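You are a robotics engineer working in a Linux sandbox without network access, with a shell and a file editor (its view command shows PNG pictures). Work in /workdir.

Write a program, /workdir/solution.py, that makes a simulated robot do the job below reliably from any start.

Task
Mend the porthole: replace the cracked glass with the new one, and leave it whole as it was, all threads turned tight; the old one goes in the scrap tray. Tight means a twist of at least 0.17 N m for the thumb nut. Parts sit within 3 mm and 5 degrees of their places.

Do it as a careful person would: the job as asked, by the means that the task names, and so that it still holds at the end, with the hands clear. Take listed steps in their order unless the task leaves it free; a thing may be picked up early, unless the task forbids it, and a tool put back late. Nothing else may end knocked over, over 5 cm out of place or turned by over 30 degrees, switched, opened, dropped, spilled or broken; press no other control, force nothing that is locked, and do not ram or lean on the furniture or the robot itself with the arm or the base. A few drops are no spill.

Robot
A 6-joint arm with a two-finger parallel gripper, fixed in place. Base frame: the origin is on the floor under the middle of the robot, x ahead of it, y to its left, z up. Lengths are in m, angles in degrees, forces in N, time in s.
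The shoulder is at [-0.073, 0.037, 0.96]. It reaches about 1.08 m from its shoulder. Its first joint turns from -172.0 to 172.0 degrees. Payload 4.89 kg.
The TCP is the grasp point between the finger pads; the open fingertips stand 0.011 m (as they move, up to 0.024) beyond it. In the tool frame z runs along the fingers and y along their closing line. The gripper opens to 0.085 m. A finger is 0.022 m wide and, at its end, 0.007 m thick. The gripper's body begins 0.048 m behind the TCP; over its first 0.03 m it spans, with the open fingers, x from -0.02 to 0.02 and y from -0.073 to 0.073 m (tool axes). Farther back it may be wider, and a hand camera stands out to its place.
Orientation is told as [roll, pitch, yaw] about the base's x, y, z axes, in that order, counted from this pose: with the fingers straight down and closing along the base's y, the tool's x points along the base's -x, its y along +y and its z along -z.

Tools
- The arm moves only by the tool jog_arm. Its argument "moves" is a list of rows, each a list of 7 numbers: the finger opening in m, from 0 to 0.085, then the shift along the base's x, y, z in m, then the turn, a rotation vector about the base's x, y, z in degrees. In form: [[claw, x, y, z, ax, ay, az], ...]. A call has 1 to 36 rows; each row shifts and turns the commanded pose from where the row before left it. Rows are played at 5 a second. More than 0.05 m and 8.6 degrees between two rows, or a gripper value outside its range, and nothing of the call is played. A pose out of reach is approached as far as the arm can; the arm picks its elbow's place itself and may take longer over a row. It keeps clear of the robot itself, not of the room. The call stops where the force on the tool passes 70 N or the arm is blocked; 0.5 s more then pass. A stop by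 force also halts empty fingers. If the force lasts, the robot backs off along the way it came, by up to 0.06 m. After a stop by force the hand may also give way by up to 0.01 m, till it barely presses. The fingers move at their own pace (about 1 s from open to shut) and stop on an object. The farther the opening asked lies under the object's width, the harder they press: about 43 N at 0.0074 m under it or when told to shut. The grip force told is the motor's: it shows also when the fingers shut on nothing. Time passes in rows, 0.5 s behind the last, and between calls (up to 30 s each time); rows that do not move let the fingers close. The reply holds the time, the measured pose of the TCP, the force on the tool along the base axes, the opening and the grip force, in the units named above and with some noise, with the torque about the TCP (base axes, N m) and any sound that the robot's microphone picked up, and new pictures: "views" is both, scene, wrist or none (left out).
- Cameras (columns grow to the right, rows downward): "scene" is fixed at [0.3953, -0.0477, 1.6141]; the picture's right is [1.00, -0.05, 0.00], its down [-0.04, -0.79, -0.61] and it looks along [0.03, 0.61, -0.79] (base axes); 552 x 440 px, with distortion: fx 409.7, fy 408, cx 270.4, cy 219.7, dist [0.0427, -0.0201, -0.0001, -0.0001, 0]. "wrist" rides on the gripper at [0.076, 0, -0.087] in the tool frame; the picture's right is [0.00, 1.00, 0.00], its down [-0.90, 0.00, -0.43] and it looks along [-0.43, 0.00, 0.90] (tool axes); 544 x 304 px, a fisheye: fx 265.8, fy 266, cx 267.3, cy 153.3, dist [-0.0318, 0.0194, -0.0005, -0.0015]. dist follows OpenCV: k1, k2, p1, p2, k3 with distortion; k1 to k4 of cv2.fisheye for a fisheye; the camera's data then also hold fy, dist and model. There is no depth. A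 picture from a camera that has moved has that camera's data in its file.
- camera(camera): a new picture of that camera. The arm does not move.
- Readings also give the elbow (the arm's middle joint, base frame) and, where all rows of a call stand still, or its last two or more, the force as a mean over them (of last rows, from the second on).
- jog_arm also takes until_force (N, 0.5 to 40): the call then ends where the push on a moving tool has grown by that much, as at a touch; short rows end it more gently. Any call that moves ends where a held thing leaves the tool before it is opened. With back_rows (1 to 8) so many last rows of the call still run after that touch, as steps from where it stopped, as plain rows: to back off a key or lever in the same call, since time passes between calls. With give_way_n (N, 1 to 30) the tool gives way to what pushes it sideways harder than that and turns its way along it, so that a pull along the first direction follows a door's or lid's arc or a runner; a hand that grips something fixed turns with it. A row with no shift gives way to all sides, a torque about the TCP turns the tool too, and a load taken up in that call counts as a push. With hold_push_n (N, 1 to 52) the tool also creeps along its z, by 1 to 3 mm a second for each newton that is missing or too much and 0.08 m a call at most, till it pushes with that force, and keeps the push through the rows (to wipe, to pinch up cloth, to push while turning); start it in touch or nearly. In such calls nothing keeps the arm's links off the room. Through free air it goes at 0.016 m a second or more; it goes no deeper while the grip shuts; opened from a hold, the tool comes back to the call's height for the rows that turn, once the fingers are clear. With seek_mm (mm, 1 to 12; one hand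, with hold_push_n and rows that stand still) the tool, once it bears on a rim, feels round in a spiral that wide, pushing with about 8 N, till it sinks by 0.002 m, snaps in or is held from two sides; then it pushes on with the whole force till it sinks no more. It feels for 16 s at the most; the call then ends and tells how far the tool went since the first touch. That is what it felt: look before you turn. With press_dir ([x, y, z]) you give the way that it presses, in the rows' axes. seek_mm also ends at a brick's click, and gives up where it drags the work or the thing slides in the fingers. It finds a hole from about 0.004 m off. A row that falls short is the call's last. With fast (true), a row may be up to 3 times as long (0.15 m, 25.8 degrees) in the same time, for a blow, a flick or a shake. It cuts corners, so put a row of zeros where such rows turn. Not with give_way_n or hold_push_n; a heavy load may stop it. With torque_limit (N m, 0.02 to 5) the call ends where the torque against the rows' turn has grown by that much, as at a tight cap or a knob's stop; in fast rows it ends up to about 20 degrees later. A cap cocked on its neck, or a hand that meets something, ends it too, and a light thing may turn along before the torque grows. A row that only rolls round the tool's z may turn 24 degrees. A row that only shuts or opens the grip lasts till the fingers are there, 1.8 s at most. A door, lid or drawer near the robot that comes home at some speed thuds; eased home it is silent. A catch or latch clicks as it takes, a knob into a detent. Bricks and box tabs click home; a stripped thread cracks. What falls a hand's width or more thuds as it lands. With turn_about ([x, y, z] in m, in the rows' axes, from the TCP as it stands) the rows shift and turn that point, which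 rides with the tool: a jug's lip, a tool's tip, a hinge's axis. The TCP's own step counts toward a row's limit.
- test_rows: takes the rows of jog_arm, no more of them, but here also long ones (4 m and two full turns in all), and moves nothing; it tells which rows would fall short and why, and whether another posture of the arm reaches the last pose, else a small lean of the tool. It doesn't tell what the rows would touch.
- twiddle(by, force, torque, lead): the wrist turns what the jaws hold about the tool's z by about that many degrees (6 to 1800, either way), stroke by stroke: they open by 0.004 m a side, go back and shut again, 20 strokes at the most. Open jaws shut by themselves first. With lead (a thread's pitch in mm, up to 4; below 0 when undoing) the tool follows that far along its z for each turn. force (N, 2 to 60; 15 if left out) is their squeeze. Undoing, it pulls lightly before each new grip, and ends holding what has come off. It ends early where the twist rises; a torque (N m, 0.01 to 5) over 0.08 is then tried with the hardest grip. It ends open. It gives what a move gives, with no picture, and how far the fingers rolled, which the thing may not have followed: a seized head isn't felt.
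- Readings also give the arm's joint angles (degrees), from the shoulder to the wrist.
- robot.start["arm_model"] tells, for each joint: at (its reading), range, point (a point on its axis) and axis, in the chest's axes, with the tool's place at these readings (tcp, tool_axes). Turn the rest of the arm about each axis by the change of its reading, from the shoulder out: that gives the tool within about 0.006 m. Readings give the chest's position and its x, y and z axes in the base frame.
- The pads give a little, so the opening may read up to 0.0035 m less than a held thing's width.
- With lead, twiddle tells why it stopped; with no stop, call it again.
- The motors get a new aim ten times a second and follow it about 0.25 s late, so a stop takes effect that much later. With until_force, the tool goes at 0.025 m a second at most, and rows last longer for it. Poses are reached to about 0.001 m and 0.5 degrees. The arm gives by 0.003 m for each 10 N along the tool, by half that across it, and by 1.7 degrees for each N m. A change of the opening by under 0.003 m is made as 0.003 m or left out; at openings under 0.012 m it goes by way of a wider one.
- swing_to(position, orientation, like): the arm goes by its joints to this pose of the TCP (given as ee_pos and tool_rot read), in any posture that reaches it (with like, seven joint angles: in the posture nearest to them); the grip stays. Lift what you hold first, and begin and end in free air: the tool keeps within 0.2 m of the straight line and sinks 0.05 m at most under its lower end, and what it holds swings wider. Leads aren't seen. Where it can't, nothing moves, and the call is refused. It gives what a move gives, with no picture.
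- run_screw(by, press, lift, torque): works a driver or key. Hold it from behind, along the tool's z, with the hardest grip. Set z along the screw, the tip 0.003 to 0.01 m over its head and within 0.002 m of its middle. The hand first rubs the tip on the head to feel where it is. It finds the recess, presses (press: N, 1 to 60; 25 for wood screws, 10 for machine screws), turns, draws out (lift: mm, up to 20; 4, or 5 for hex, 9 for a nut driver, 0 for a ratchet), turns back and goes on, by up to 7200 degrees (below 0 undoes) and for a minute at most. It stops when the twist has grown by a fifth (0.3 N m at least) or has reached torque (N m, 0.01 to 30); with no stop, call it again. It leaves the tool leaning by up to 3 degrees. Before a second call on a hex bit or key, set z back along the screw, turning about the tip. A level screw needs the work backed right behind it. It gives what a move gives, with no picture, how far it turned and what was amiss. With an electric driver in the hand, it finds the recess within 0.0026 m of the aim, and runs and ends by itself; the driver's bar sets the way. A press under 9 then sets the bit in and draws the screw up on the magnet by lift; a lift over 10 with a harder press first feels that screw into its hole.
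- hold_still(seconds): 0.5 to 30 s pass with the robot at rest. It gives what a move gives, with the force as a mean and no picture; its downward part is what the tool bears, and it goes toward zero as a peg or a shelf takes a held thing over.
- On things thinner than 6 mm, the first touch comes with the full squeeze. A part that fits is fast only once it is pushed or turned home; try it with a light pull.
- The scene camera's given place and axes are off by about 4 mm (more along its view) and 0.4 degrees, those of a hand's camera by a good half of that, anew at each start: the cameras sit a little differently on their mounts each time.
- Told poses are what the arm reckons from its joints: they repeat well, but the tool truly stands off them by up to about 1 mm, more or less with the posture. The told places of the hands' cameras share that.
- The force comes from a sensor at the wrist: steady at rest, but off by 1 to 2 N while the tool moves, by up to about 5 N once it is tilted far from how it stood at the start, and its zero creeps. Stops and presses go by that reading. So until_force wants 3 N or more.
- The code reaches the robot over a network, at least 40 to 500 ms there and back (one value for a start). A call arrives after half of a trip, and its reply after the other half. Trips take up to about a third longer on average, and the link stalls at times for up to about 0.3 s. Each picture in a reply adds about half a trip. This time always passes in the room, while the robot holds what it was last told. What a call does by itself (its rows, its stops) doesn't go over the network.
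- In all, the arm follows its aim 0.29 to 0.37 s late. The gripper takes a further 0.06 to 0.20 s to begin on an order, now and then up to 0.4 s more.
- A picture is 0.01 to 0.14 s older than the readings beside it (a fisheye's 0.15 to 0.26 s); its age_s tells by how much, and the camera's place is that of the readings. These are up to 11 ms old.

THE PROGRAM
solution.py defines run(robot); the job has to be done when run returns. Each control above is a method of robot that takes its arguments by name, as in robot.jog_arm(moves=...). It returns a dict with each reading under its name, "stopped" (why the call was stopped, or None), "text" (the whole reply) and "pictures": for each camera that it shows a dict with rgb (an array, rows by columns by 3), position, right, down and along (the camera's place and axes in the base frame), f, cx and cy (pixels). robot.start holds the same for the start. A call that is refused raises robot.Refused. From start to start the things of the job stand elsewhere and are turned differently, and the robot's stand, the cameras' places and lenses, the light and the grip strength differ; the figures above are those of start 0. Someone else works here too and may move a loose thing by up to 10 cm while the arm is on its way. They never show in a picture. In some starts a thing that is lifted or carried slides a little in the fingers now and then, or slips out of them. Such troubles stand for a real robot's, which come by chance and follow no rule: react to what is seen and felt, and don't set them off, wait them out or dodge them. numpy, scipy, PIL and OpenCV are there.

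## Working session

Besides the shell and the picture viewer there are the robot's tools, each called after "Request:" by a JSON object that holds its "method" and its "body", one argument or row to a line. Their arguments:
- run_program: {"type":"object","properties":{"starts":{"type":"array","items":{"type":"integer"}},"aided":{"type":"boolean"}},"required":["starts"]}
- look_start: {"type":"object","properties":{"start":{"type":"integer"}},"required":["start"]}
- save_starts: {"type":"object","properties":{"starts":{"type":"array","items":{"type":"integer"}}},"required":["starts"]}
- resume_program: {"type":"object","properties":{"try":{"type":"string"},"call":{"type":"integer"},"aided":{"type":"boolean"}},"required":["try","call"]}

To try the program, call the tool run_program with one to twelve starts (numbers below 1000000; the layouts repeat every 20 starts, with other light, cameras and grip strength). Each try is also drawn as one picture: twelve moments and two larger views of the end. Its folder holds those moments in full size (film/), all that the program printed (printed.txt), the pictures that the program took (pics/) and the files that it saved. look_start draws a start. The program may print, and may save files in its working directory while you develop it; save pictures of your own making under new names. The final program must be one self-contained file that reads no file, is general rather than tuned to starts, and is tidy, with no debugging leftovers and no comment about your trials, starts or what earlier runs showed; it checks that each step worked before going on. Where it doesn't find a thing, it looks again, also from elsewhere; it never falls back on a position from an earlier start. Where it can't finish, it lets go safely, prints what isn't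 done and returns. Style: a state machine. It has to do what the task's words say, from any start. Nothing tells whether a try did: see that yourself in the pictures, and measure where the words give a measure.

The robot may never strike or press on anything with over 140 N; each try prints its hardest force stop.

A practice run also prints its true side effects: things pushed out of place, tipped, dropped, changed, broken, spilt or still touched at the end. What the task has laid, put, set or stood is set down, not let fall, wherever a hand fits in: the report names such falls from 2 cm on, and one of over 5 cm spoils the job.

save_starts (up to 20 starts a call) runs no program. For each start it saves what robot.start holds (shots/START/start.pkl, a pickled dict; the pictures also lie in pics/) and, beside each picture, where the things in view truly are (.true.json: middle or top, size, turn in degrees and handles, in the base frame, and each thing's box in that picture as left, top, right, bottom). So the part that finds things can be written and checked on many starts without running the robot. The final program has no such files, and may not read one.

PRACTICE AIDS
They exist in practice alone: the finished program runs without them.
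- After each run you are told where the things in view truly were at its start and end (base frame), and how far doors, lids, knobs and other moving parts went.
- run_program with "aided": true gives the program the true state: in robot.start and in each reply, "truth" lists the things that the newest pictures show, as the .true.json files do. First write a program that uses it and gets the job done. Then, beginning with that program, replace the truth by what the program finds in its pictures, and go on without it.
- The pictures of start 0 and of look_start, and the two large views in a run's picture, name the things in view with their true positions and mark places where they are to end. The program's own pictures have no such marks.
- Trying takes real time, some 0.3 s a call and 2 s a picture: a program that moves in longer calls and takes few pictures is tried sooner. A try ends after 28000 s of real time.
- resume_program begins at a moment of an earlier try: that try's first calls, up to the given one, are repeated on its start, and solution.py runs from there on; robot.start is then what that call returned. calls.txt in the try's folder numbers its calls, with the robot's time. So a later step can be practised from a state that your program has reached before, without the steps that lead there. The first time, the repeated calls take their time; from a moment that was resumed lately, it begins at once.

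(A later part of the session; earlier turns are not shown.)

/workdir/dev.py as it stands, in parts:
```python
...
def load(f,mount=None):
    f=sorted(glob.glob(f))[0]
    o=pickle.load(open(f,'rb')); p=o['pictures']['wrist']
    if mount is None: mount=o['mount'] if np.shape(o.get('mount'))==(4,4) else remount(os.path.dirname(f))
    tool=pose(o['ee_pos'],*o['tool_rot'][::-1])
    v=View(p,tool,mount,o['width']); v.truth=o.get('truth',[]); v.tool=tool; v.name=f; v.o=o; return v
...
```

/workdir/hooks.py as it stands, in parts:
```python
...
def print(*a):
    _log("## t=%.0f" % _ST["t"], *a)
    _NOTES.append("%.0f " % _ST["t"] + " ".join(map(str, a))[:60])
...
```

```bash
cd /workdir && cat src/c_arm.py src/e_hand.py
```

```text
# ---------------------------------------------------------------------------------------------
# The arm
# ---------------------------------------------------------------------------------------------
WIDE = 0.085
WRIST_LIMIT = 166
ROLL_STEP = 23.8


class Mishap(Exception):
    """A step went wrong in a way that a new attempt may put right."""


class Dropped(Mishap):
    """The held part left the fingers."""


class Cramped(Mishap):
    """There is no room for the hand."""


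class OutOfReach(Mishap):
    """The arm went only as far as it could."""


def raised(matrix, height):
    return pose((0, 0, height)) @ matrix


def bearing(place):
    return np.degrees(np.arctan2(place[1], place[0]))


def between(start, end, turn, count):
    """Poses that lead in equal steps from start to end while turning so far about the upright."""
    leans = [Rotation.from_matrix((matrix @ pose(yaw=-yaw_of(matrix)))[:3, :3]).as_rotvec()
             for matrix in (start, end)]
    return [nudged(pose(start[:3, 3] + (end - start)[:3, 3] * part, yaw_of(start) + turn * part),
                   np.r_[0, 0, 0, leans[0] + (leans[1] - leans[0]) * part])
            for part in np.arange(1, count + 1) / count]


def hand_points(opening):
    """Points that fill the fingers, the gripper's body and its camera, in the hand's axes."""
    body = [box((-0.02, 0.02), (-0.073, 0.073), (0.048, 0.078)),
            box((-0.04, 0.04), (-0.06, 0.06), (0.078, 0.14)),
            box((-0.06, 0.06), (-0.06, 0.06), (0.14, 0.3)),
            box((-0.1, -0.04), (-0.03, 0.03), (0.075, 0.11))]
    points = []
    for block in finger_blocks(opening) + body:
        shares = box(*[np.linspace(0, 1, count) for count in (6, 6, 6)])
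        weights = np.abs(1 - shares[:, None] - box((0, 1), (0, 1), (0, 1))).prod(-1)
        points.append(weights @ block)
    return np.vstack(points)


class Arm:
    """Moves the hand, and keeps track of its aim, the pose that was last commanded."""

    def __init__(self, robot):
        self.robot = robot
        self.reading = robot.start
        self.opening = WIDE
        self.aim = self.hand
        self.mount = np.linalg.inv(self.hand) @ told_camera(self.reading["pictures"]["wrist"])

    @property
    def hand(self):
        return pose(self.reading["ee_pos"], *self.reading["tool_rot"][::-1])

    @property
    def wrist(self):
        return self.reading["joint angles"][6]

    @property
    def width(self):
        return self.reading["width"]

    def heading(self, place):
        """The yaw at which the wrist is in the middle of its range when the hand is at a place."""
        return self.reading["joint angles"][0] + wrap(bearing(place) - bearing(self.reading["ee_pos"]))

    def turn_to(self, goal):
        """The turn about the upright that reaches a pose within the wrist's range."""
        now = self.reading["joint angles"][0] - self.wrist
        now += wrap(yaw_of(self.aim) - now)
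        middle = self.heading(goal[:3, 3])
        return middle + wrap(yaw_of(goal) - middle) - now

    def rows(self, goals, step, swing=8.3):
        start, turned, path = self.aim, 0.0, [self.aim]
        for goal in goals:
            turn = self.turn_to(goal) - turned
            lean = np.degrees(np.linalg.norm(goal[:3, 2] - start[:3, 2]))
            count = max(np.linalg.norm((goal - start)[:3, 3]) / step, (abs(turn) + 1.2 * lean) / swing)
            path += between(start, goal, turn, max(1, int(np.ceil(count))))
            start, turned = goal, turned + turn
        path = np.array(path)
        shifts = np.diff(np.round(path[:, :3, 3], 4), axis=0)
        turns = Rotation.from_matrix(path[1:, :3, :3] @ path[:-1, :3, :3].transpose(0, 2, 1))
        return np.c_[np.full(len(shifts), self.opening), shifts, turns.as_rotvec(degrees=True)].tolist()

    def still(self, count=1):
        return [[self.opening, 0, 0, 0, 0, 0, 0]] * count

    def play(self, rows, views="none", **guards):
        """Plays rows, and tells whether a guard on force or torque ended them early."""
        for first in range(0, len(rows), 36):
            last = first + 36 >= len(rows)
            self.reading = self.robot.jog_arm(moves=rows[first:first + 36],
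                                              views=views if last else "none", **guards)
            stopped = self.reading["stopped"]
            short = "out of reach" in self.reading["text"]
            for row in rows[first:first + 36]:
                self.aim = nudged(self.aim, np.r_[row[1:4], np.radians(row[4:])])
            if stopped or short:
                self.aim = self.hand
            if stopped and "left the tool" in stopped:
                raise Dropped("the held part slipped out of the fingers")
            if short:
                raise OutOfReach("a move fell short: out of reach")
            if stopped and (not guards or "blocked" in stopped):
                raise Mishap("a move fell short: " + stopped)
            if stopped:
                return True
        return False

    def trim_aim(self):
        """In free air, what lasts of the gap between aim and hand is an error of the aim."""
        turn = Rotation.from_matrix(self.hand[:3, :3] @ self.aim[:3, :3].T).as_rotvec()
        gap = np.r_[(self.hand - self.aim)[:3, 3], turn]
        self.aim = nudged(self.aim, gap * (1 if np.linalg.norm(gap[:3]) > 0.0015 else 0.3))

    def move(self, *goals, step=0.04):
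        self.play(self.rows(goals, step))
        self.trim_aim()

    def feel(self, goal, force, step=0.002):
        """Moves slowly, and tells whether something resisted with that force on the way."""
        return self.play(self.rows([goal], step), until_force=force)

    def reaches(self, *goals):
        rows = self.rows(goals, 0.3, 30)
        return "fall short" not in self.robot.test_rows(moves=rows)["text"]

    def set_fingers(self, opening):
        self.opening = opening
        self.play(self.still())

    def roll_rows(self, angle, step=ROLL_STEP, rise=0.0):
        count = max(1, int(np.ceil(abs(angle) / step)))
        rises = np.diff(np.round(np.linspace(0, rise, count + 1), 4))
        return [[self.opening, 0, 0, float(up), 0, 0, angle / count] for up in rises]

    def roll_wrist(self, angle):
        """Turns the upright hand on the spot till the wrist joint stands at that angle."""
        self.play(self.roll_rows(self.wrist - angle))

    def look(self, *goals):
        """The wrist camera's view after the hand has come to rest at the last of the goals."""
        self.play((self.rows(goals, 0.04) if goals else []) + self.still(2), views="wrist")
        self.trim_aim()
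        return View(self.reading["pictures"]["wrist"], self.hand, self.mount, self.width)


# ---------------------------------------------------------------------------------------------
# Handling the parts
# ---------------------------------------------------------------------------------------------
GAP = 0.007             # how far a carried part keeps above what is under it
BACK_OFF = 0.032        # from how far the fingers come straight at a part, and how far they draw back
DRAG = 0.025            # how far a part is drawn when the fingers have no room round it
NUT_LEAN = (-25, 65)    # how far the hand can be pitched near the table, for its camera and body


def lean_of(grip):
    """By how much a part is pitched in the hand."""
    return np.degrees(np.arctan2(grip[0, 2], grip[2, 2]))


def stretch(hand):
    """How far from the robot the wrist is at a pose of the hand."""
    return np.linalg.norm(apply(hand, 0.24 * UP)[:2])


def righting_pitch(grip):
    """The hand's pitch that stands the held part upright, or else on its rim, and the tilt left."""
    for rest in (0, 90, -90):
        wanted = wrap(rest - lean_of(grip))
        pitch = np.clip(wanted, *NUT_LEAN)
        if abs(wanted - pitch) <= 12:
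            return pitch, abs(rest)
    return 0.0, 180


class Handler:
    """Takes, carries and sets down one part at a time."""

    def __init__(self, arm, bench):
        self.arm, self.bench = arm, bench
        self.held = None
        self.grip = None        # pose of the held part in the hand

    def surroundings(self, part):
        """The relief without the part, and without what may cling to it."""
        return self.bench.relief(part, self.bench.gasket if part is self.bench.bezel else None)

    def choose(self, options, part, margin=0.004, openings=None):
        """Of (cost, hand pose) pairs, the pose that is cheapest, clear of things and in reach.
        Failed attempts at the part bring in an element of chance."""
        relief = self.surroundings(part)
        points = np.vstack([hand_points(gap) for gap in openings or (part.opening, part.width)])
        ranked = []
        for cost, hand in options:
            twist = abs(wrap(yaw_of(hand) - self.arm.heading(hand[:3, 3])))
            filled = apply(hand, points)
            clearance = min(relief.clearance(filled),
                            self.bench.headroom(filled[points[:, 2] > 0.045]).min())
            if twist < (WRIST_LIMIT if tilt_of(hand) < 25 else 125) and clearance > -0.001:
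                cost += (twist / 150) ** 2 + 400 * max(0.0, margin - clearance)
                ranked.append((cost + part.attempts * RANDOM.random(), hand))
        hands = [hand for _, hand in sorted(ranked, key=lambda entry: entry[0])]
        for _ in range(12):
            if not hands:
                break
            hand = hands.pop(0)
            if self.arm.reaches(hovering(hand @ pose(BACK_OFF * UP)), hand):
                return hand
            hands = [other for other in hands if stretch(other) < max(stretch(hand) - 0.005, 0.9)]
        raise Cramped("the hand finds no room for the %s" % part.name)

    def grasps(self, part):
        """The ways to take a loose part, with their costs. Of a leaning part, the level width is
        the easiest to get at. An upright nut is taken aslant only for want of room or reach."""
        options = []
        if isinstance(part, Nut):
            options = [(cost + 6, hand) for cost, hand in self.tumbled_grasps(part)]
            if tilt_of(part.where) > 1:
                return options
        facing = yaw_of(part.where if part.folds else self.bench.frame.where)
        for spin in range(0, 360, 120 if part.folds else 15):
            for flip in (0, 180):
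                hand = part.where @ pose(yaw=spin) @ pose(part.grip, flip)
                cost = abs(wrap(yaw_of(hand) - facing)) / 200 + 8 * abs(hand[2, 1])
                options += [(cost, hand), (cost + 3, hand @ pose(0.003 * UP))]
        return options

    @staticmethod
    def tumbled_grasps(nut):
        """The ways to take a nut across its rim. Those are cheapest from which it can be set down
        nearest to upright; the others only serve to bring it into the open."""
        options = []
        for spin in range(0, 360, 15):
            closing = (nut.where @ pose(yaw=spin))[:3, 1]
            if abs(closing[2]) > 0.55:
                continue
            level = pose(apply(nut.where, nut.waist * UP), bearing(closing) - 90, 0,
                         np.degrees(np.arcsin(closing[2])))
            for pitch in (-15, 0, 15, 30, 45, 60):
                for depth in (0.019, 0.0215, 0.024):
                    hand = level @ pose(pitch=pitch) @ pose(depth * UP)
                    grip = np.linalg.inv(hand) @ nut.where
                    back, rest = righting_pitch(grip)
                    left = abs(wrap(lean_of(grip) + back)) - rest
                    options.append((rest / 20 + (tilt_of(hand) + abs(back)) / 100
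                                    + abs(left) / 20 + 60 * depth, hand))
        return options

    def take(self, part):
        """Takes a part that has just been looked at. Where that cannot be done, or keeps failing,
        it is given more room for the next attempt."""
        try:
            if part.attempts % 3 == 2 and not part.fitted:
                raise Cramped("the %s cannot be taken where it lies" % part.name)
            self.grasp(part)
        except Cramped:
            self.make_room(part)
            raise
        finally:
            part.attempts += 1

    def make_room(self, part):
        """By turns, draws the part towards the open or puts a loose neighbour elsewhere."""
        near = [other for other in self.bench.parts
                if other is not part and not other.fitted and other.where is not None
                and apart(other.where, part.where) < other.radius + part.radius + 0.008]
        if near and part.attempts % 2:
            other = near[RANDOM.integers(len(near))]
            self.bench.locate(other)
            self.grasp(other)
            self.park()
        else:
            self.drag(part)

    def grasp(self, part):
        """Closes the fingers on a part, and lifts it."""
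        arm = self.arm
        hand = part.where @ pose(part.grip) if part.fitted else self.choose(
            self.grasps(part), part, 0.002 if isinstance(part, Nut) else 0.004)
        arm.opening, part.fitted = part.opening, False
        arm.move(*self.bench.travel(hand @ pose(BACK_OFF * UP)))
        if arm.feel(hand, 6, 0.003) and np.linalg.norm((hand - arm.hand)[:3, 3]) > 0.0037:
            raise Mishap("the fingers met something on their way to the %s" % part.name)
        grip = np.linalg.inv(arm.hand) @ part.where
        aside = apply(grip, part.waist * UP)[1]
        grip[1, 3] += np.sign(aside) * part.grip[1] - aside
        arm.set_fingers(part.squeeze)
        if not -0.0045 < arm.width - part.width < 0.002:
            raise Mishap("the fingers did not close on the %s" % part.name)
        self.held, self.grip = part, grip
        self.lift()

    def drag(self, part):
        """Draws a part towards the open, with the shut fingertips pressing lightly on its top."""
        arm, relief = self.arm, self.surroundings(part)
        corners = apply(part.where, part.corners)
        top = corners[corners[:, 2] > corners[:, 2].max() - 0.002].mean(0)

        def crowding(way):
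            ahead = corners + np.linspace(0.2, 1, 5)[:, None, None] * polar(DRAG, way)
            heights = relief.height(ahead)
            return np.maximum(heights - ahead[..., 2], 0).mean() + 0.1 * heights.mean()

        way = min(RANDOM.uniform(0, 360, 12), key=crowding)
        options = [(100 * shift, pose(top + polar(shift, way, finger_reach(0)), yaw))
                   for shift in (0, 0.004, 0.008) for yaw in range(0, 360, 20)]
        hand = self.choose(options, part, 0.002, (0.0,))
        arm.opening = 0.0
        arm.move(*self.bench.travel(raised(hand, 0.012)))
        if arm.feel(raised(hand, -0.006), 4, 0.001):
            arm.feel(pose(polar(DRAG, way)) @ arm.aim, 7, 0.003)
        arm.move(raised(arm.aim, 0.02))

    def press(self, part, force):
        """Presses the shut fingertips on a fitted part. Tells how far above its seat it stands."""
        arm, frame = self.arm, self.bench.frame
        top = apply(frame.where @ part.seat, part.corners[:, 2].max() * UP)
        hand = pose(top + finger_reach(0) * UP, yaw_of(frame.where))
        arm.set_fingers(0.0)
        arm.move(*self.bench.travel(raised(hand, 0.009)))
        if not arm.feel(raised(hand, -0.004 - 0.0004 * force), force, 0.0007):
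            raise Mishap("the %s is not to be felt" % part.name)
        height = arm.hand[2, 3] - hand[2, 3]
        arm.move(raised(arm.aim, 0.024))
        return height

    def clear_height(self, hand, relief):
        """The height of the hand, at that place and turn, at which it and its part are clear."""
        part, where = self.held, hand @ self.grip
        corners = apply(where, part.corners) - part.belly * UP
        points = apply(hand, hand_points(part.width + 0.01))
        ground = relief.highest(apply(where, part.waist * UP), part.radius + 0.008)
        rise = max(ground - corners[:, 2].min(), -relief.clearance(points),
                   -self.bench.headroom(np.vstack([corners, points])).min())
        return hand[2, 3] + rise + GAP

    def lift(self):
        """Raises the held part clear of what it rested on, or off the studs."""
        arm, part = self.arm, self.held
        rise = self.clear_height(arm.aim, self.surroundings(part)) - arm.aim[2, 3]
        if arm.feel(raised(arm.aim, max(rise, GAP)), 9, 0.003):
            self.release()
            raise Mishap("the %s does not come free" % part.name)

    def carry(self, goal):
        """Carries the held part low over the things on the table, till it is just above the goal."""
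        arm, relief = self.arm, self.surroundings(self.held)
        turn, lean = arm.turn_to(goal), abs(tilt_of(goal) - tilt_of(arm.aim))
        count = int(max(apart(arm.aim, goal) / 0.012, (abs(turn) + lean) / 7)) + 1
        path = [arm.aim, *between(arm.aim, goal, turn, count)]
        heights = np.pad([self.clear_height(hand, relief) for hand in path], 1, "edge")
        heights = np.max([heights[:-2], heights[1:-1], heights[2:]], axis=0)
        path = [raised(hand, height - hand[2, 3]) for hand, height in zip(path, heights)]
        if arm.play(arm.rows(path, 0.016), until_force=7 + lean / 20):
            raise Mishap("the %s met something on its way" % self.held.name)
        arm.trim_aim()
        self.check_held()

    def check_held(self):
        if self.arm.width < self.held.width - 0.0045:
            raise Dropped("the %s is no longer between the fingers" % self.held.name)

    def lower(self, goal, beyond):
        """Lowers the held part till it bears on something. Tells how far above the goal that is."""
        self.arm.feel(raised(goal, -beyond), 4, 0.0015)
        self.check_held()
        return self.arm.hand[2, 3] - goal[2, 3]

    def part_with(self):
        """Notes that the held part is out of the hand, somewhere near where it was held."""
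        if self.held is not None:
            self.held.where = self.arm.hand @ self.grip
        self.held = None

    def release(self):
        """Opens the fingers a little and draws them straight back, as far as the arm reaches."""
        arm = self.arm
        opening = min(WIDE, arm.width + 0.012) if self.held is None else self.held.opening
        self.part_with()
        arm.set_fingers(opening)
        with contextlib.suppress(OutOfReach):
            arm.move(arm.aim @ pose(BACK_OFF * UP), step=0.015)

    def resting(self, place, yaw, pitch):
        """The hand's pose at which the held part, or else a fingertip, rests on the level of a place."""
        part, hand = self.held, pose(yaw=yaw, pitch=pitch)
        where = hand @ self.grip
        fingers = apply(hand, np.vstack(finger_blocks(part.width)))
        hand[:2, 3] = place[:2] - apply(where, part.waist * UP)[:2]
        hand[2, 3] = place[2] - min(apply(where, part.corners)[:, 2].min(), fingers[:, 2].min())
        return hand

    def set_down(self, goal):
        self.carry(goal)
        self.lower(goal, 0.006)
        self.held.attempts = 0
        self.release()

    def park(self):
        """Sets the held part down on the bare table, upright if one turn of the hand can do that."""
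        arm, part = self.arm, self.held
        part.where = arm.hand @ self.grip
        pitch, rest = righting_pitch(self.grip)
        spots = self.bench.free_spots(part, max(part.radius + 0.018, 0.034))
        spots = spots[:120:8] if abs(pitch) < 30 else spots[::1 + len(spots) // 40]
        relief, points = self.surroundings(part), hand_points(part.opening)
        options = []
        for spot in spots:
            for turn in range(-180, 180, 20):
                yaw = yaw_of(arm.aim) + turn
                hand, opposite = (self.resting(spot, yaw + half, pitch) for half in (0, 180))
                twist = abs(wrap(yaw - arm.heading(spot)))
                if rest and (abs(twist - 90) > 25 or relief.clearance(apply(opposite, points)) < 0):
                    continue
                options.append((8 * apart(hand, arm.aim) + abs(turn) / 250, hand))
        self.set_down(self.choose(options, part, 0.001))

    def sight_grip(self, view):
        """Measures how the part sits in the fingers, in which it may have slid."""
        part, own = self.held, [view.in_hand()]
        near = refine(part.marks, self.grip, own, GRIPPED / 4)
        freedom = GRIPPED * ((1, 1, 0.05, 1, 0.05, 1) if isinstance(part, Nut) else 1)
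        far = search(part.marks, scattered(self.grip[None], 3000, 1.5 * freedom), own, freedom)[0]
        self.grip = (far if far[1] > near[1] + 0.18 else near)[0]

    def seat_hand(self, seat, yaw):
        """The hand's pose that brings the held part to a seat; at that yaw if the part is round."""
        if self.held.folds:
            return seat @ np.linalg.inv(self.grip)
        hand = pose(yaw=yaw, pitch=-lean_of(self.grip))
        hand[:3, 3] = seat[:3, 3] - (hand @ self.grip)[:3, 3]
        return hand

    def insert(self, seat, tolerance, yaw):
        """Brings the held part to a seat, given in the frame's axes, and lowers it home. Tells
        how far above the seat it came to rest."""
        arm, frame, part = self.arm, self.bench.frame, self.held
        goal = self.seat_hand(frame.where @ seat, yaw)
        for _ in range(3):
            self.carry(goal)
            view, before = arm.look(), goal
            self.sight_grip(view)
            if not self.bench.follow(frame, [view], least=0.002):
                raise Mishap("the frame is not where it was")
            goal = self.seat_hand(frame.where @ seat, yaw)
            if np.abs(goal - before)[:3, 3].max() < 0.003:
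                break
        above = arm.aim[2, 3] - goal[2, 3]
        for shift in [np.zeros(3)] + [polar(0.0013, angle) for angle in (0, 180, 60, 240, 120, 300)]:
            aim = pose(shift) @ goal
            arm.move(raised(aim, above), step=0.004)
            height = self.lower(aim, 0.005)
            if height < tolerance:
                part.attempts = 0
                return height
            above = height + 0.003
            arm.move(raised(arm.aim, 0.003), step=0.004)
        raise Mishap("the %s does not go home" % part.name)
```

```bash
cd /workdir && cat hooks.py | head -120; cat t10.py; ls runs | tail -14
```

```text
# ---- development hooks (never part of the final program) ----
import pickle as _pk, builtins as _b, traceback as _tb, time as _t, sys as _sys
_LOG = open("log.txt", "w", buffering=1)
_NOTES = []
_ST = {"n": 0, "calls": 0, "truth": [], "t": 0, "seen": {}, "stop": None, "resume": None}
def _log(*a): _b.print(*a, file=_LOG)
def print(*a):
    _log("## t=%.0f" % _ST["t"], *a)
    _NOTES.append("%.0f " % _ST["t"] + " ".join(map(str, a))[:60])
def _f(T): return "[%.1f %.1f %.1f y%.1f t%.1f]" % (*(1000 * T[:3, 3]), yaw_of(T), tilt_of(T)) if T is not None else "None"
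def _nuts():
    b = _ST["job"].bench
    if not [t for t in _ST["truth"] if t["name"] == "thumb nut"]: return
    if _ST["job"].pending is None or _ST["job"].pending.__name__ not in ("tighten_nuts", "retighten_nuts", "test_nuts", "take_off_nut"): return
    ts = [min([t for t in _ST["truth"] if t["name"] == "thumb nut"], key=lambda t: np.linalg.norm(np.array(t["centre"]) - n.where[:3, 3])) for n in b.nuts]
    _log("NUTS", ["%d z%.0f" % (t["yaw"], 1000 * t["centre"][2]) for t in ts], [round(1000 * t["centre"][2]) for t in _ST["truth"] if t["name"] in ("porthole guard", "porthole gasket")], [round(360 * x) for x in _ST["job"].spanner.turns_out.values()])
_ST["nuts"] = _nuts
_CENTRES = np.array([[0.502, 0.466], [0.531, 0.366], [0.573, 0.47], [0.708, 0.563], [0.678, 0.577], [0.473, 0.475], [0.567, 0.465], [0.481, 0.461], [0.722, 0.415], [0.623, 0.471], [0.708, 0.461], [0.533, 0.475], [0.641, 0.427], [0.465, 0.461], [0.626, 0.568], [0.637, 0.472], [0.592, 0.374], [0.616, 0.567], [0.681, 0.416], [0.511, 0.456]])
def _layout(): return int(np.linalg.norm(_CENTRES - _ST["job"].bench.frame.where[:2, 3], axis=1).argmin())
class _Robot:
    def __init__(s, r): s.r = r; s.start = r.start; s.Refused = r.Refused; s.note(r.start)
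    def note(s, o):
        for t in o.get("truth") or []:
            if t["name"] == "thumb nut" or "centre" not in t: continue
            old = _ST["seen"].get(t["name"]); _ST["seen"][t["name"]] = np.array(t["centre"])
            if old is not None and np.linalg.norm(old - t["centre"]) > 0.008 and t["name"] not in ("porthole guard", "porthole bezel", "porthole gasket", "cracked glass") and "plug" not in t["name"]: _log("JUMP", t["name"], old, t["centre"])
    def __getattr__(s, name):
        def call(**kw):
            o = getattr(s.r, name)(**kw); _ST["calls"] += 1
            if "ee_pos" in o:
                _ST["t"] = o["time"]; _ST.setdefault("tz", []).append(round(100 * o["wrist_torque"][2]))
                g = " ".join("%s=%s" % (k, v) for k, v in kw.items() if k not in ("moves", "views"))
                _log("  c%d t=%.1f n=%d %s" % (_ST["calls"], o["time"], len(kw.get("moves", [])), g), o["ee_pos"], o["tool_rot"], "F", o["ft_force"], "Tz", o["wrist_torque"][2], "w", o["width"], o["grip_force"], "q7", o["joint angles"][6], (o["stopped"] or "")[:50], *[l for l in o["text"].split("\n") if "sound" in l or "heard" in l])
            if o.get("pictures"):
                if o.get("truth"): _ST["truth"] = o["truth"]; s.note(o); _ST["nuts"]()
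                o["mount"] = _ST["job"].arm.mount
                _pk.dump(o, open("%03d.pkl" % _ST["n"], "wb")); _log("  pic", _ST["n"]); _ST["n"] += 1
            return o
        return call
_NAMES = {"cracked glass": "cracked glass", "new glass": "glass", "gasket": "porthole gasket", "bezel": "porthole bezel", "guard": "porthole guard", "frame": "porthole frame", "scrap tray": "scrap tray", "board": "porthole parts board"}
def _true(thing, T):
    c = [t for t in _ST["truth"] if t["name"] == _NAMES.get(thing.name, "thumb nut")]
    if not c or T is None: return ""
    def mid(t): return np.array(t["centre"]) - (polar(0.01175, t["yaw"] + 90) if thing.name in ("bezel", "guard") else 0)
    t = min(c, key=lambda t: np.linalg.norm(mid(t) - T[:3, 3]))
    return "err %s tilt %s" % (np.round(1000 * (apply(T, (0, 0, t["size"][2] / 2)) - mid(t)), 1).tolist(), t["tilt"])
def _wrap(cls, name, after):
    f = getattr(cls, name)
    def g(self, *a, **k):
        r = f(self, *a, **k); _log(name.upper(), after(self, r, *a)); return r
    g.__name__ = name; setattr(cls, name, g)
_wrap(Bench, "spot", lambda s, r, th, v, c, rad: "%s r=%.2f %s %.2f %s" % (th.name, rad, _f(r[0]), r[1], _true(th, r[0])))
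_wrap(Bench, "candidates", lambda s, r, p, v, c, rad: "%s r=%.2f " % (p.name, rad) + " ".join("%s %.2f" % (_f(w), a) for w, a in r[:3]))
_wrap(Bench, "locate", lambda s, r, p: "%s %s %s" % (p.name, _f(p.where), _true(p, p.where)))
_wrap(Bench, "calibrate", lambda s, r: "%s %s %s" % (np.round(s.arm.mount[:3, 3] * 1000, 1), _f(s.frame.where), _true(s.frame, s.frame.where)))
_wrap(Bench, "survey", lambda s, r: _pk.dump((s.spots[0, 0], s.bare, s.unknown), open("map%d.pk" % s.surveys, "wb")))
_wrap(Handler, "lower", lambda s, r, g, b: "%s %.1f" % (s.held.name, 1000 * r))
_wrap(Handler, "choose", lambda s, r, *a: _f(r))
def _sight(self, view, f=Handler.sight_grip):
    a = self.grip; f(self, view)
    _log("SIGHT_GRIP", self.held.name, _f(a), _true(self.held, view.hand @ a), "->", _f(self.grip), _true(self.held, view.hand @ self.grip))
Handler.sight_grip = _sight
_wrap(Handler, "press", lambda s, r, p, f: "%s %.2f turns %s" % (p.name, 1000 * r, [round(360 * x) for x in _ST["job"].spanner.turns_out.values()]))
_wrap(Handler, "drag", lambda s, r, p: p.name)
_wrap(Bench, "changes", lambda s, r: "")
def _strain(self, nut, angle, limit=np.inf, f=Spanner.strain):
    _ST["tz"] = []; r = f(self, nut, angle, limit)
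    _log("STRAIN", nut.name, angle, "idle %.2f most %.2f:" % (self.idle, r), *_ST["tz"]); return r
Spanner.strain = _strain
TIME_LIMIT = 2300
def _snapshot(job, name):
    b = job.bench; things = [b.frame, b.tray, b.board, *b.parts]
    return dict(state=name, where=[t.where for t in things], parts=[(p.fitted, p.seat, p.holder is b.tray) for p in b.parts], mount=job.arm.mount, aim=job.arm.aim, opening=job.arm.opening,
                maps=(b.spots, b.bare, b.unknown, b.surveys), turns=[job.spanner.turns_out[n] for n in b.nuts], left=len(job.to_remove))
def _restore(job, d):
    b = job.bench
    for t, w in zip([b.frame, b.tray, b.board, *b.parts], d["where"]): t.where = w
    for p, (f, s, h) in zip(b.parts, d["parts"]): p.fitted, p.seat, p.holder = f, s, b.tray if h else b.frame
    job.arm.mount, job.arm.aim, job.arm.opening = d["mount"], d["aim"], d["opening"]
    b.spots, b.bare, b.unknown, b.surveys = d["maps"]
    for n, t in zip(b.nuts, d["turns"]): job.spanner.turns_out[n] = t
    job.to_remove = job.to_remove[3 - d["left"]:]
    return getattr(job, d["state"])
def _state(name):
    f = getattr(Job, name)
    def g(self):
        _log("== STATE", name, "t=%.0f call %d" % (_ST["t"], _ST["calls"]))
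        if name != "recover" and _ST["calls"]: _pk.dump(_snapshot(self, name), open("state%d.pk" % _ST["calls"], "wb"))
        if name == _ST["stop"]: return None
        return f(self)
    g.__name__ = name; setattr(Job, name, g)
for _n in [n for n in vars(Job) if n.startswith(("find_", "remove_", "scrap_", "fit_", "level_", "tighten_", "retighten_", "test_", "slacken_", "take_off", "recover"))]: _state(_n)
def run(robot):
    if _ST["resume"]: robot.start["pictures"] = _pk.load(open(_ST["resume"].rsplit("/", 1)[0] + "/001.pkl", "rb"))["pictures"]
    job = _ST["job"] = Job(_Robot(robot))
    try: job.run(_restore(job, _pk.load(open(_ST["resume"], "rb"))) if _ST["resume"] else job.find_porthole)
    except Exception: _log(_tb.format_exc()); _NOTES.append(_tb.format_exc()[-400:])
    _b.print("cpu %.0f" % _t.process_time(), len(_NOTES), "notes;", _NOTES[-1])
import re,sys
run,t0,t1=sys.argv[1],float(sys.argv[2]),float(sys.argv[3]); t=0; out=[]
for l in open('runs/%s/log.txt'%run):
    m=re.match(r'  c\d+ t=(\S+)',l)
    if m: t=float(m[1]); continue
    if not t0<=t<=t1: continue
    m=re.match(r'STRAIN (\w+) nut (\S+) idle (\S+) most (\S+): (.*)',l)
    if m:
        v=[int(x)-round(100*float(m[3])) for x in m[5].split()]; s=-1 if float(m[2])>0 else 1
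        out.append('%s%s(%s)'%('ABC'[['first','second','third'].index(m[1])],'<' if s<0 else '>',' '.join(str(s*x) for x in v)))
    elif l.startswith('== STATE'): out.append('\n'+l.split()[2]+' %.0f:'%t)
    elif l.startswith('PROF COUNT'): out.append(re.sub(r'\] \[80.*','',l[11:].strip())+']')
print(' '.join(out))
038_start511
039_start506
040_start512
040_start513
040_start514
040_start515
040_start516
040_start517
040_start518
040_start519
040_start520
040_start521
040_start522
040_start523
```

```bash
cd /workdir && cat > t11.py <<'E'
import re,sys,glob
# per tighten_nuts state: round in which each nut went firm
for d in sorted(glob.glob('runs/040_*'))+sorted(glob.glob('runs/039_*')):
    out=[];cur=None;prev=None
    for l in open(d+'/log.txt'):
        if l.startswith('== STATE'):
            s=l.split()[2]
            if cur is not None: out.append('%s:%s'%(cur['from'][:5],''.join('%d%s'%(cur['n'][k],'' if cur['f'][k] else '?') +',' for k in 'ABC'))); cur=None
            if s=='tighten_nuts': cur={'n':dict.fromkeys('ABC',0),'f':dict.fromkeys('ABC',0),'from':prev}
            prev=s
        m=re.match(r'STRAIN (\w+) nut (\S+) idle (\S+) most (\S+): (.*)',l)
        if m and cur is not None:
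            k='ABC'[['first','second','third'].index(m[1])]; cur['n'][k]+=1; cur['f'][k]=float(m[4])>0.26
        if l.startswith('## ') and 'hold at' in l: out.append('['+' '.join(re.findall(r'0\.(\d\d)',l))+']')
        if l.startswith('PRESS guard'): out.append('G'+l.split()[2])
    print(d[9:],' '.join(out))
E
python3 t11.py
```

```text
start512 G0.36 G0.26 level:5,4,4, [28 12 19] retig:1,1,1, [28 36 22] G0.32 level:4,4,4, [30 17 23] retig:1,1,1, [36 30 21]
start513 G0.66 level:4,5,5, [23 26 23] G0.59 level:5,4,4, [19 08 21] retig:1,1,1, [20 34 26]
start514 G0.86 level:9,1,9?, [09 14 06] retig:1,4,1, [09 21 10] retig:1,3,5, [16 22 12]
start515 G0.07 level:6,5,4, [13 19 26] retig:2,1,1, [24 25 33] G-0.04 level:4,3,4, [32 10 11] retig:1,2,1, [37 29 33]
start516 G0.38 level:5,5,4, [15 32 03] retig:1,1,1, [20 35 14] retig:1,1,1, [35 31 17] G0.44 level:3,3,3, [31 40 08]
start517 G-0.24 level:5,5,4, [08 22 25] retig:1,1,1, [39 25 29]
start518 G0.26 level:6,5,5, [17 12 16] retig:1,1,1, [38 11 41] retig:1,1,1, [36 13 38] G0.07
start519 G-0.22 level:5,5,4, [08 14 10] retig:1,1,1, [08 38 17] retig:1,1,1, [35 21 34]
start520 G-0.25 level:6,5,5, [16 18 30] retig:1,1,1, [19 21 27] G-0.23 level:5,4,5, [20 22 19]
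start521 G-0.11 level:6,5,4, [05 32 17] retig:1,1,1, [06 28 19] retig:1,1,1, [08 31 19] G-0.15
start522 G-0.66 G-0.53 level:4,4,4, [36 22 13] retig:1,1,1?, [38 20 39]
start523 G0.26 level:6,4,4, [17 30 09] retig:1,1,1, [44 34 23] G0.24 level:3,4,4, [31 06 33] retig:1,1,1, [44 30 42]
start506 [08 28 10] retig:1,1,1, [11 24 16]
```

```bash
cd /workdir && cat > t12.py <<'E'
import pickle,glob,re,numpy as np
for d in sorted(glob.glob('runs/040_*')):
    st=None;out=[];last=None
    for l in open(d+'/log.txt'):
        if l.startswith('== STATE'): st=l.split()[2]
        m=re.match(r'  pic (\d+)',l)
        if m and st and st.startswith(('fit_','level','test','take')):
            try:o=pickle.load(open(d+'/%03d.pkl'%int(m[1]),'rb'))
            except Exception: continue
            T={t['name']:t for t in o.get('truth') or []}
            if 'porthole frame' not in T: continue
            f=np.array(T['porthole frame']['centre'])
            v=[]
            for n in ('glass','porthole gasket','porthole bezel','porthole guard'):
                if n in T and np.linalg.norm((np.array(T[n]['centre'])-f)[:2])<0.02 and T[n]['centre'][2]<0.81: v.append('%d'%(round(1000*T[n]['centre'][2])%100))
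                else: v.append('-')
            v='/'.join(v)
            if v!=last and '-' not in v[-2:]: out.append(st[:9]+':'+v); last=v
    print(d[9:],' '.join(out))
E
python3 t12.py
```

```text
start512 fit_guard:76/83/92/6
start513 fit_guard:76/83/92/6
start514 fit_guard:76/84/92/7 fit_nuts:76/83/92/7 test_nuts:76/83/92/6
start515 fit_guard:76/83/92/6
start516 fit_guard:76/84/92/7 fit_nuts:76/83/92/7 test_nuts:76/83/92/6
start517 fit_guard:76/83/92/6
start518 fit_guard:76/84/92/7 fit_nuts:76/83/92/6
start519 fit_guard:76/84/92/7 fit_nuts:76/83/92/6
start520 fit_guard:76/83/92/6
start521 fit_guard:76/84/92/7 fit_nuts:76/83/92/6
start522 fit_guard:76/83/92/6
start523 fit_guard:76/83/92/6
```

```bash
cd /workdir && for r in 040_start518 040_start521 040_start516; do echo $r; python3 t10.py $r 900 2000 | cut -c1-900; done
```

```text
040_start518

fit_nuts 916: 
level_nuts 916: 
tighten_nuts 950: A>(1 1 2 2 2 2 2) B>(2 3 2 2 2 2 3) C>(3 2 3 2 3 2 1) A>(0 1 3 2 2 2 2) B>(2 1 2 3 0 2 2) C>(1 2 2 2 0 1 2) A>(-1 2 1 1 2 1 2) B>(1 2 1 1 2 2 2) C>(3 3 2 2 4 5 3) A>(-1 2 3 2 2 4 10) B>(2 3 3 4 5 6 13) C>(0 5 6 8 9 10 14) A>(-1 3 2 6 8 9 10) B>(13 34) C>(7 13 28 39) A>(7 18 20 36) 
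test_nuts 1206: A>(30) A<(18 14) A>(17 28) B>(28) B<(14 7) B>(12 27) C>(39) C<(18 14) C>(16 39) A>(29) A<(17 13) A>(15 34) B>(28) B<(12 11) B>(13 29) C>(31) C<(16 10) C>(16 33) 
retighten_nuts 1306: B<(9 8 8 6 3 4) C<(6 9 5 7 5 3) A<(0 7 6 7 7 5) A>(3 7 3 10 8 10 32 9 17) C>(1 12 11 12 16 19 16 23 33) B>(3 8 9 18 28 40 33 29 20) 
tighten_nuts 1410: A>(30 43) B>(10 11 28 37) C>(20 35) 
test_nuts 1447: A>(19 38) A<(25 38) A>(28 44) B>(29) B<(8 10) B>(10 32) C>(5 22 41) C<(24 41) C>(25 41) B>(27) B<(11 7) B>(12 24) 
retighten_nuts 1517: B<(9 9 6 4 4 3) A<(28 33 29 32 28 21) C<(26 27 36 38 28 25) A<(15 -2 24 35 13 9 13 9 9) B>(0 4 6 7 9 20 32 35 30) A>(5 15 16 18 29 35 30 25 18) 
tighten_nuts 1622: A>(10 11 27 21 33) B>(19 24 15 9 28 37) C>(2 6 22 31) 
test_nuts 1665: A>(15 14 32) A<(33 36) A>(25 44) B>(38) B<(14 10) B>(16 34) C>(15 11 28) C<(34 38) C>(27 42) B>(28) B<(13 10) B>(17 29) 
slacken_nuts 1737: A<(24 32 26 17 20 17) B<(1 7 7 8 4 5) C<(10 35 33 29 23 16) A<(1 8 6 5 4 12) B<(9 30 0 4 3 4) C<(7 18 26 14 7 6) A<(0 3 3 3 3 3) B<(3 3 3 6 9 8) C<(0 5 4 4 5 4) A<(1 3 3 3 3 2) B<(1 3 3 2 2 2) C<(1 2 4 1 3 2) A<(3 3 4 3 2 3) B<(1 1 2 3 2 4) C<(0 3 3 3 5 2) 
take_off_nut 1974:
040_start521

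fit_nuts 948: 
level_nuts 948: 
tighten_nuts 981: A>(3 4 5 3 3 4 3) B>(4 4 4 3 3 4 4) C>(1 3 3 1 1 2 3) A>(2 3 3 3 2 3 1) B>(2 2 3 4 3 1 3) C>(-2 2 0 2 0 2 2) A>(1 3 1 3 1 2 4) B>(0 1 1 1 1 5 1) C>(1 2 3 4 9 3 3) A>(1 -1 5 13 15 1 18) B>(4 6 4 8 16 7 10) C>(5 6 8 12 9 20 33) A>(19 9 2 4 4 5 6) B>(16 22 22 26 30 38) A>(8 12 32) 
test_nuts 1210: A>(26) A<(7 5) A>(9 28) B>(19 32) B<(19 32) B>(19 37) C>(33) C<(16 13) C>(21 35) A>(26) A<(5 5) A>(10 23) C>(32) C<(17 15) C>(20 32) 
retighten_nuts 1290: A<(9 4 5 5 2 2) C<(19 12 13 11 10 8) B<(17 11 13 8 4 6) C>(2 7 7 6 12 18 31 29 21) A>(2 5 6 3 8 18 30 28 22) 
tighten_nuts 1369: A>(21 16 7 16 31) B>(19 18 22 28 30 40) C>(19 13 0 21 34) 
test_nuts 1410: A>(30) A<(6 9) A>(10 31) B>(12 29) B<(23 28) B>(20 39) C>(32) C<(19 18) C>(20 31) A>(29) A<(6 6) A>(13 30) 
retighten_nuts 1475: A<(7 8 7 3 4 3) C<(15 16 10 13 12 7) B<(17 16 11 11 9 18) C<(4 14 3 4 4 5 5 3 5) A>(4 5 6 6 17 28 31 23 19) C>(2 2 1 1 1 8 5 2 1) 
tighten_nuts 1572: A>(13 9 15 32) B>(5 15 16 22 25 29 39) C>(5 10 9 13 21 30 32) 
test_nuts 1616: A>(20 38) A<(9 9) A>(11 36) B>(29) B<(27 31) B>(20 36) C>(31) C<(11 19) C>(23 31) A>(33) A<(8 8) A>(12 32) 
slacken_nuts 1682: A<(3 8 6 3 4 3) B<(28 18 15 16 10 30) C<(8 6 9 6 5 3) A<(7 15 2 3 0 0) B<(14 4 2 3 3 4) C<(3 17 7 4 4 4) A<(1 2 2 3 4 3) B<(-1 2 1 3 1 3) C<(1 3 5 3 4 6) A<(2 3 4 0 3 4) B<(-2 2 2 4 4 1) C<(-3 0 3 2 0 3) A<(2 4 4 4 2 2) B<(2 3 1 2 3 3) C<(2 3 3 2 3 5) 
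take_off_nut 1901: 
take_off_nut 1982: 
fit_nuts 1988:
040_start516

tighten_nuts 917: A>(5 3 1 1 2 1 3) B>(-2 1 2 4 1 4 2) C>(3 3 4 4 3 3 2) A>(0 2 3 3 1 2 3) B>(4 0 1 2 2 2 2) C>(1 4 3 0 3 3 0) A>(1 2 3 3 7 2 4) B>(1 3 3 3 4 4 3) C>(0 4 2 0 4 2 7) A>(2 2 0 2 1 5 9) B>(5 5 7 10 8 10 11) C>(15 32) A>(16 27 3 5 5 6 8) B>(14 22 18 22 25 27 38) 
test_nuts 1123: A>(13 7 17 31) A<(15 14) A>(19 33) B>(27) B<(29 32) B>(25 35) C>(31) C<(5 3) C>(8 33) A>(31) A<(15 15) A>(16 29) C>(27) C<(3 3) C>(6 32) 
retighten_nuts 1203: C<(3 3 3 3 4 1) A<(16 12 10 10 5 9) B<(3 15 11 7 6 6) A>(3 7 9 10 10 14 34 36 31) C>(3 4 4 3 3 18 30 31 2) 
tighten_nuts 1280: A>(28 20 13 7 25 35) B>(15 16 24 26 31) C>(6 5 10 9 13 12 28) 
test_nuts 1323: A>(32) A<(7 20) A>(42 31) B>(23 34) B<(14 35) B>(22 35) C>(39) C<(9 15) C>(29 36) C>(42) C<(13 14) C>(21 41) 
retighten_nuts 1385: C<(13 13 11 8 8 7) A<(17 36 25 26 19 8) B<(26 25 26 21 19 13) A<(1 29 26 18 20 40 13 12 11) C>(3 6 10 10 13 29 31 25 18) A>(14 19 36 15 24 29 37 42 35) 
tighten_nuts 1479: A>(32) B>(14 23 26 29 36) C>(15 10 11 17 37) 
test_nuts 1516: A>(39) A<(18 35) A>(22 36) B>(8 25 33) B<(12 31) B>(25 32) C>(39) C<(11 17) C>(22 40) C>(34) C<(16 17) C>(19 30) 
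slacken_nuts 1580: A<(39 26 25 15 0 16) B<(17 32 29 25 19 10) C<(14 12 10 8 8 6) A<(24 25 21 19 36 31) B<(20 33 27 18 9 12) C<(12 27 40 34 25 18) A<(22 8 10 7 8 4) B<(10 17 10 4 6 3) C<(5 4 3 3 4 3) A<(5 4 4 5 7 5) B<(0 3 3 3 4 2) C<(1 3 2 6 6 3) A<(1 5 2 2 2 2) B<(3 3 3 2 4 2) C<(2 4 3 2 4 4) 
take_off_nut 1797: 
take_off_nut 1878: 
fit_nuts 1883: 
fit_nuts 1905: 
fit_nuts 1924: 
recover 1945: 
fit_nuts 1950: 
fit_nuts 1979:
```

```bash
cd /workdir && cat > t13.py <<'E'
import pickle,glob,re,numpy as np
for d in sorted(glob.glob('runs/040_*')):
    st=None;states=set();v=None;low=[]
    for l in open(d+'/log.txt'):
        if l.startswith('== STATE'): st=l.split()[2]; states.add(st)
        if l.startswith('LOWER') and st in('fit_new_glass','fit_gasket','fit_bezel','fit_guard'): low.append(l.split()[-2][:3]+l.split()[-1])
        m=re.match(r'  pic (\d+)',l)
        if m and st=='fit_guard':
            o=pickle.load(open(d+'/%03d.pkl'%int(m[1]),'rb'))
            T={t['name']:t for t in o.get('truth') or []}
            if 'porthole frame' not in T: continue
            f=np.array(T['porthole frame']['centre']); v=[]
            for n in ('glass','porthole gasket','porthole bezel','porthole guard'):
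                if n in T:
                    c=np.array(T[n]['centre'])
                    if n[-5:] in('bezel','guard'):
                        a=np.radians(T[n]['yaw']+90); c=c-0.01175*np.array([np.cos(a),np.sin(a),0])
                    v.append('%s(%.1f %.1f z%d t%s)'%(n.split()[-1][:3],*(1000*(c-f)[:2]),round(1000*c[2])%100,T[n]['tilt']))
    print(d[9:],'clings' if 'fit_gasket' not in states else 'loose',' '.join(v),low)
E
python3 t13.py
```

```text
start512 clings gla(0.0 1.0 z76 t0) gas(0.0 1.0 z83 t0) bez(0.3 1.0 z92 t0) gua(0.3 1.0 z6 t0) ['gla0.7', 'bez0.1', 'gua0.1']
start513 clings gla(0.0 0.0 z76 t0) gas(0.0 1.0 z83 t0) bez(0.4 0.6 z92 t0) gua(-0.6 0.6 z6 t0) ['gla1.0', 'bez0.2', 'gua0.3']
start514 clings gla(1.0 0.0 z76 t0) gas(1.0 0.0 z84 t0) bez(1.3 -0.2 z92 t0) gua(0.3 -0.2 z7 t0) ['gla1.0', 'bez0.4', 'gua0.8']
start515 clings gla(0.0 1.0 z76 t0) gas(0.0 1.0 z83 t0) bez(0.3 1.0 z92 t0) gua(-0.7 0.0 z6 t0) ['gla0.3', 'bez0.7', 'gua0.6']
start516 clings gla(0.0 0.0 z76 t0) gas(0.0 0.0 z84 t0) bez(0.4 0.2 z92 t0) gua(0.4 0.2 z7 t0) ['gla0.5', 'bez0.7', 'gua0.9']
start517 clings gla(0.0 1.0 z76 t0) gas(0.0 0.0 z83 t0) bez(0.5 0.2 z92 t0) gua(-0.5 0.2 z6 t0) ['gla0.7', 'bez0.8', 'gua0.4']
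start518 clings gla(0.0 1.0 z76 t0) gas(1.0 1.0 z84 t0) bez(0.7 0.8 z92 t0) gua(-0.3 -0.2 z7 t0) ['gla0.6', 'bez0.9', 'gua0.8']
start519 clings gla(1.0 1.0 z76 t0) gas(0.0 1.0 z84 t0) bez(0.4 1.4 z92 t0) gua(0.4 1.4 z7 t0) ['gla0.2', 'bez0.7', 'gua0.9']
start520 clings gla(0.0 0.0 z76 t0) gas(0.0 0.0 z83 t0) bez(0.3 -0.6 z92 t0) gua(0.3 -0.6 z6 t0) ['gla0.4', 'bez0.8', 'gua0.8']
start521 clings gla(0.0 1.0 z76 t0) gas(0.0 1.0 z84 t0) bez(0.3 0.8 z92 t0) gua(0.3 0.8 z7 t0) ['gla0.6', 'bez0.3', 'gua0.7']
start522 clings gla(0.0 1.0 z76 t0) gas(0.0 0.0 z83 t0) bez(0.5 0.6 z92 t0) gua(0.5 0.6 z6 t0) ['gla0.1', 'bez0.6', 'gua1.0']
start523 clings gla(0.0 0.0 z76 t0) gas(0.0 0.0 z83 t0) bez(0.3 -0.6 z92 t0) gua(0.3 0.4 z6 t0) ['gla0.4', 'bez0.5', 'gua0.8']
```

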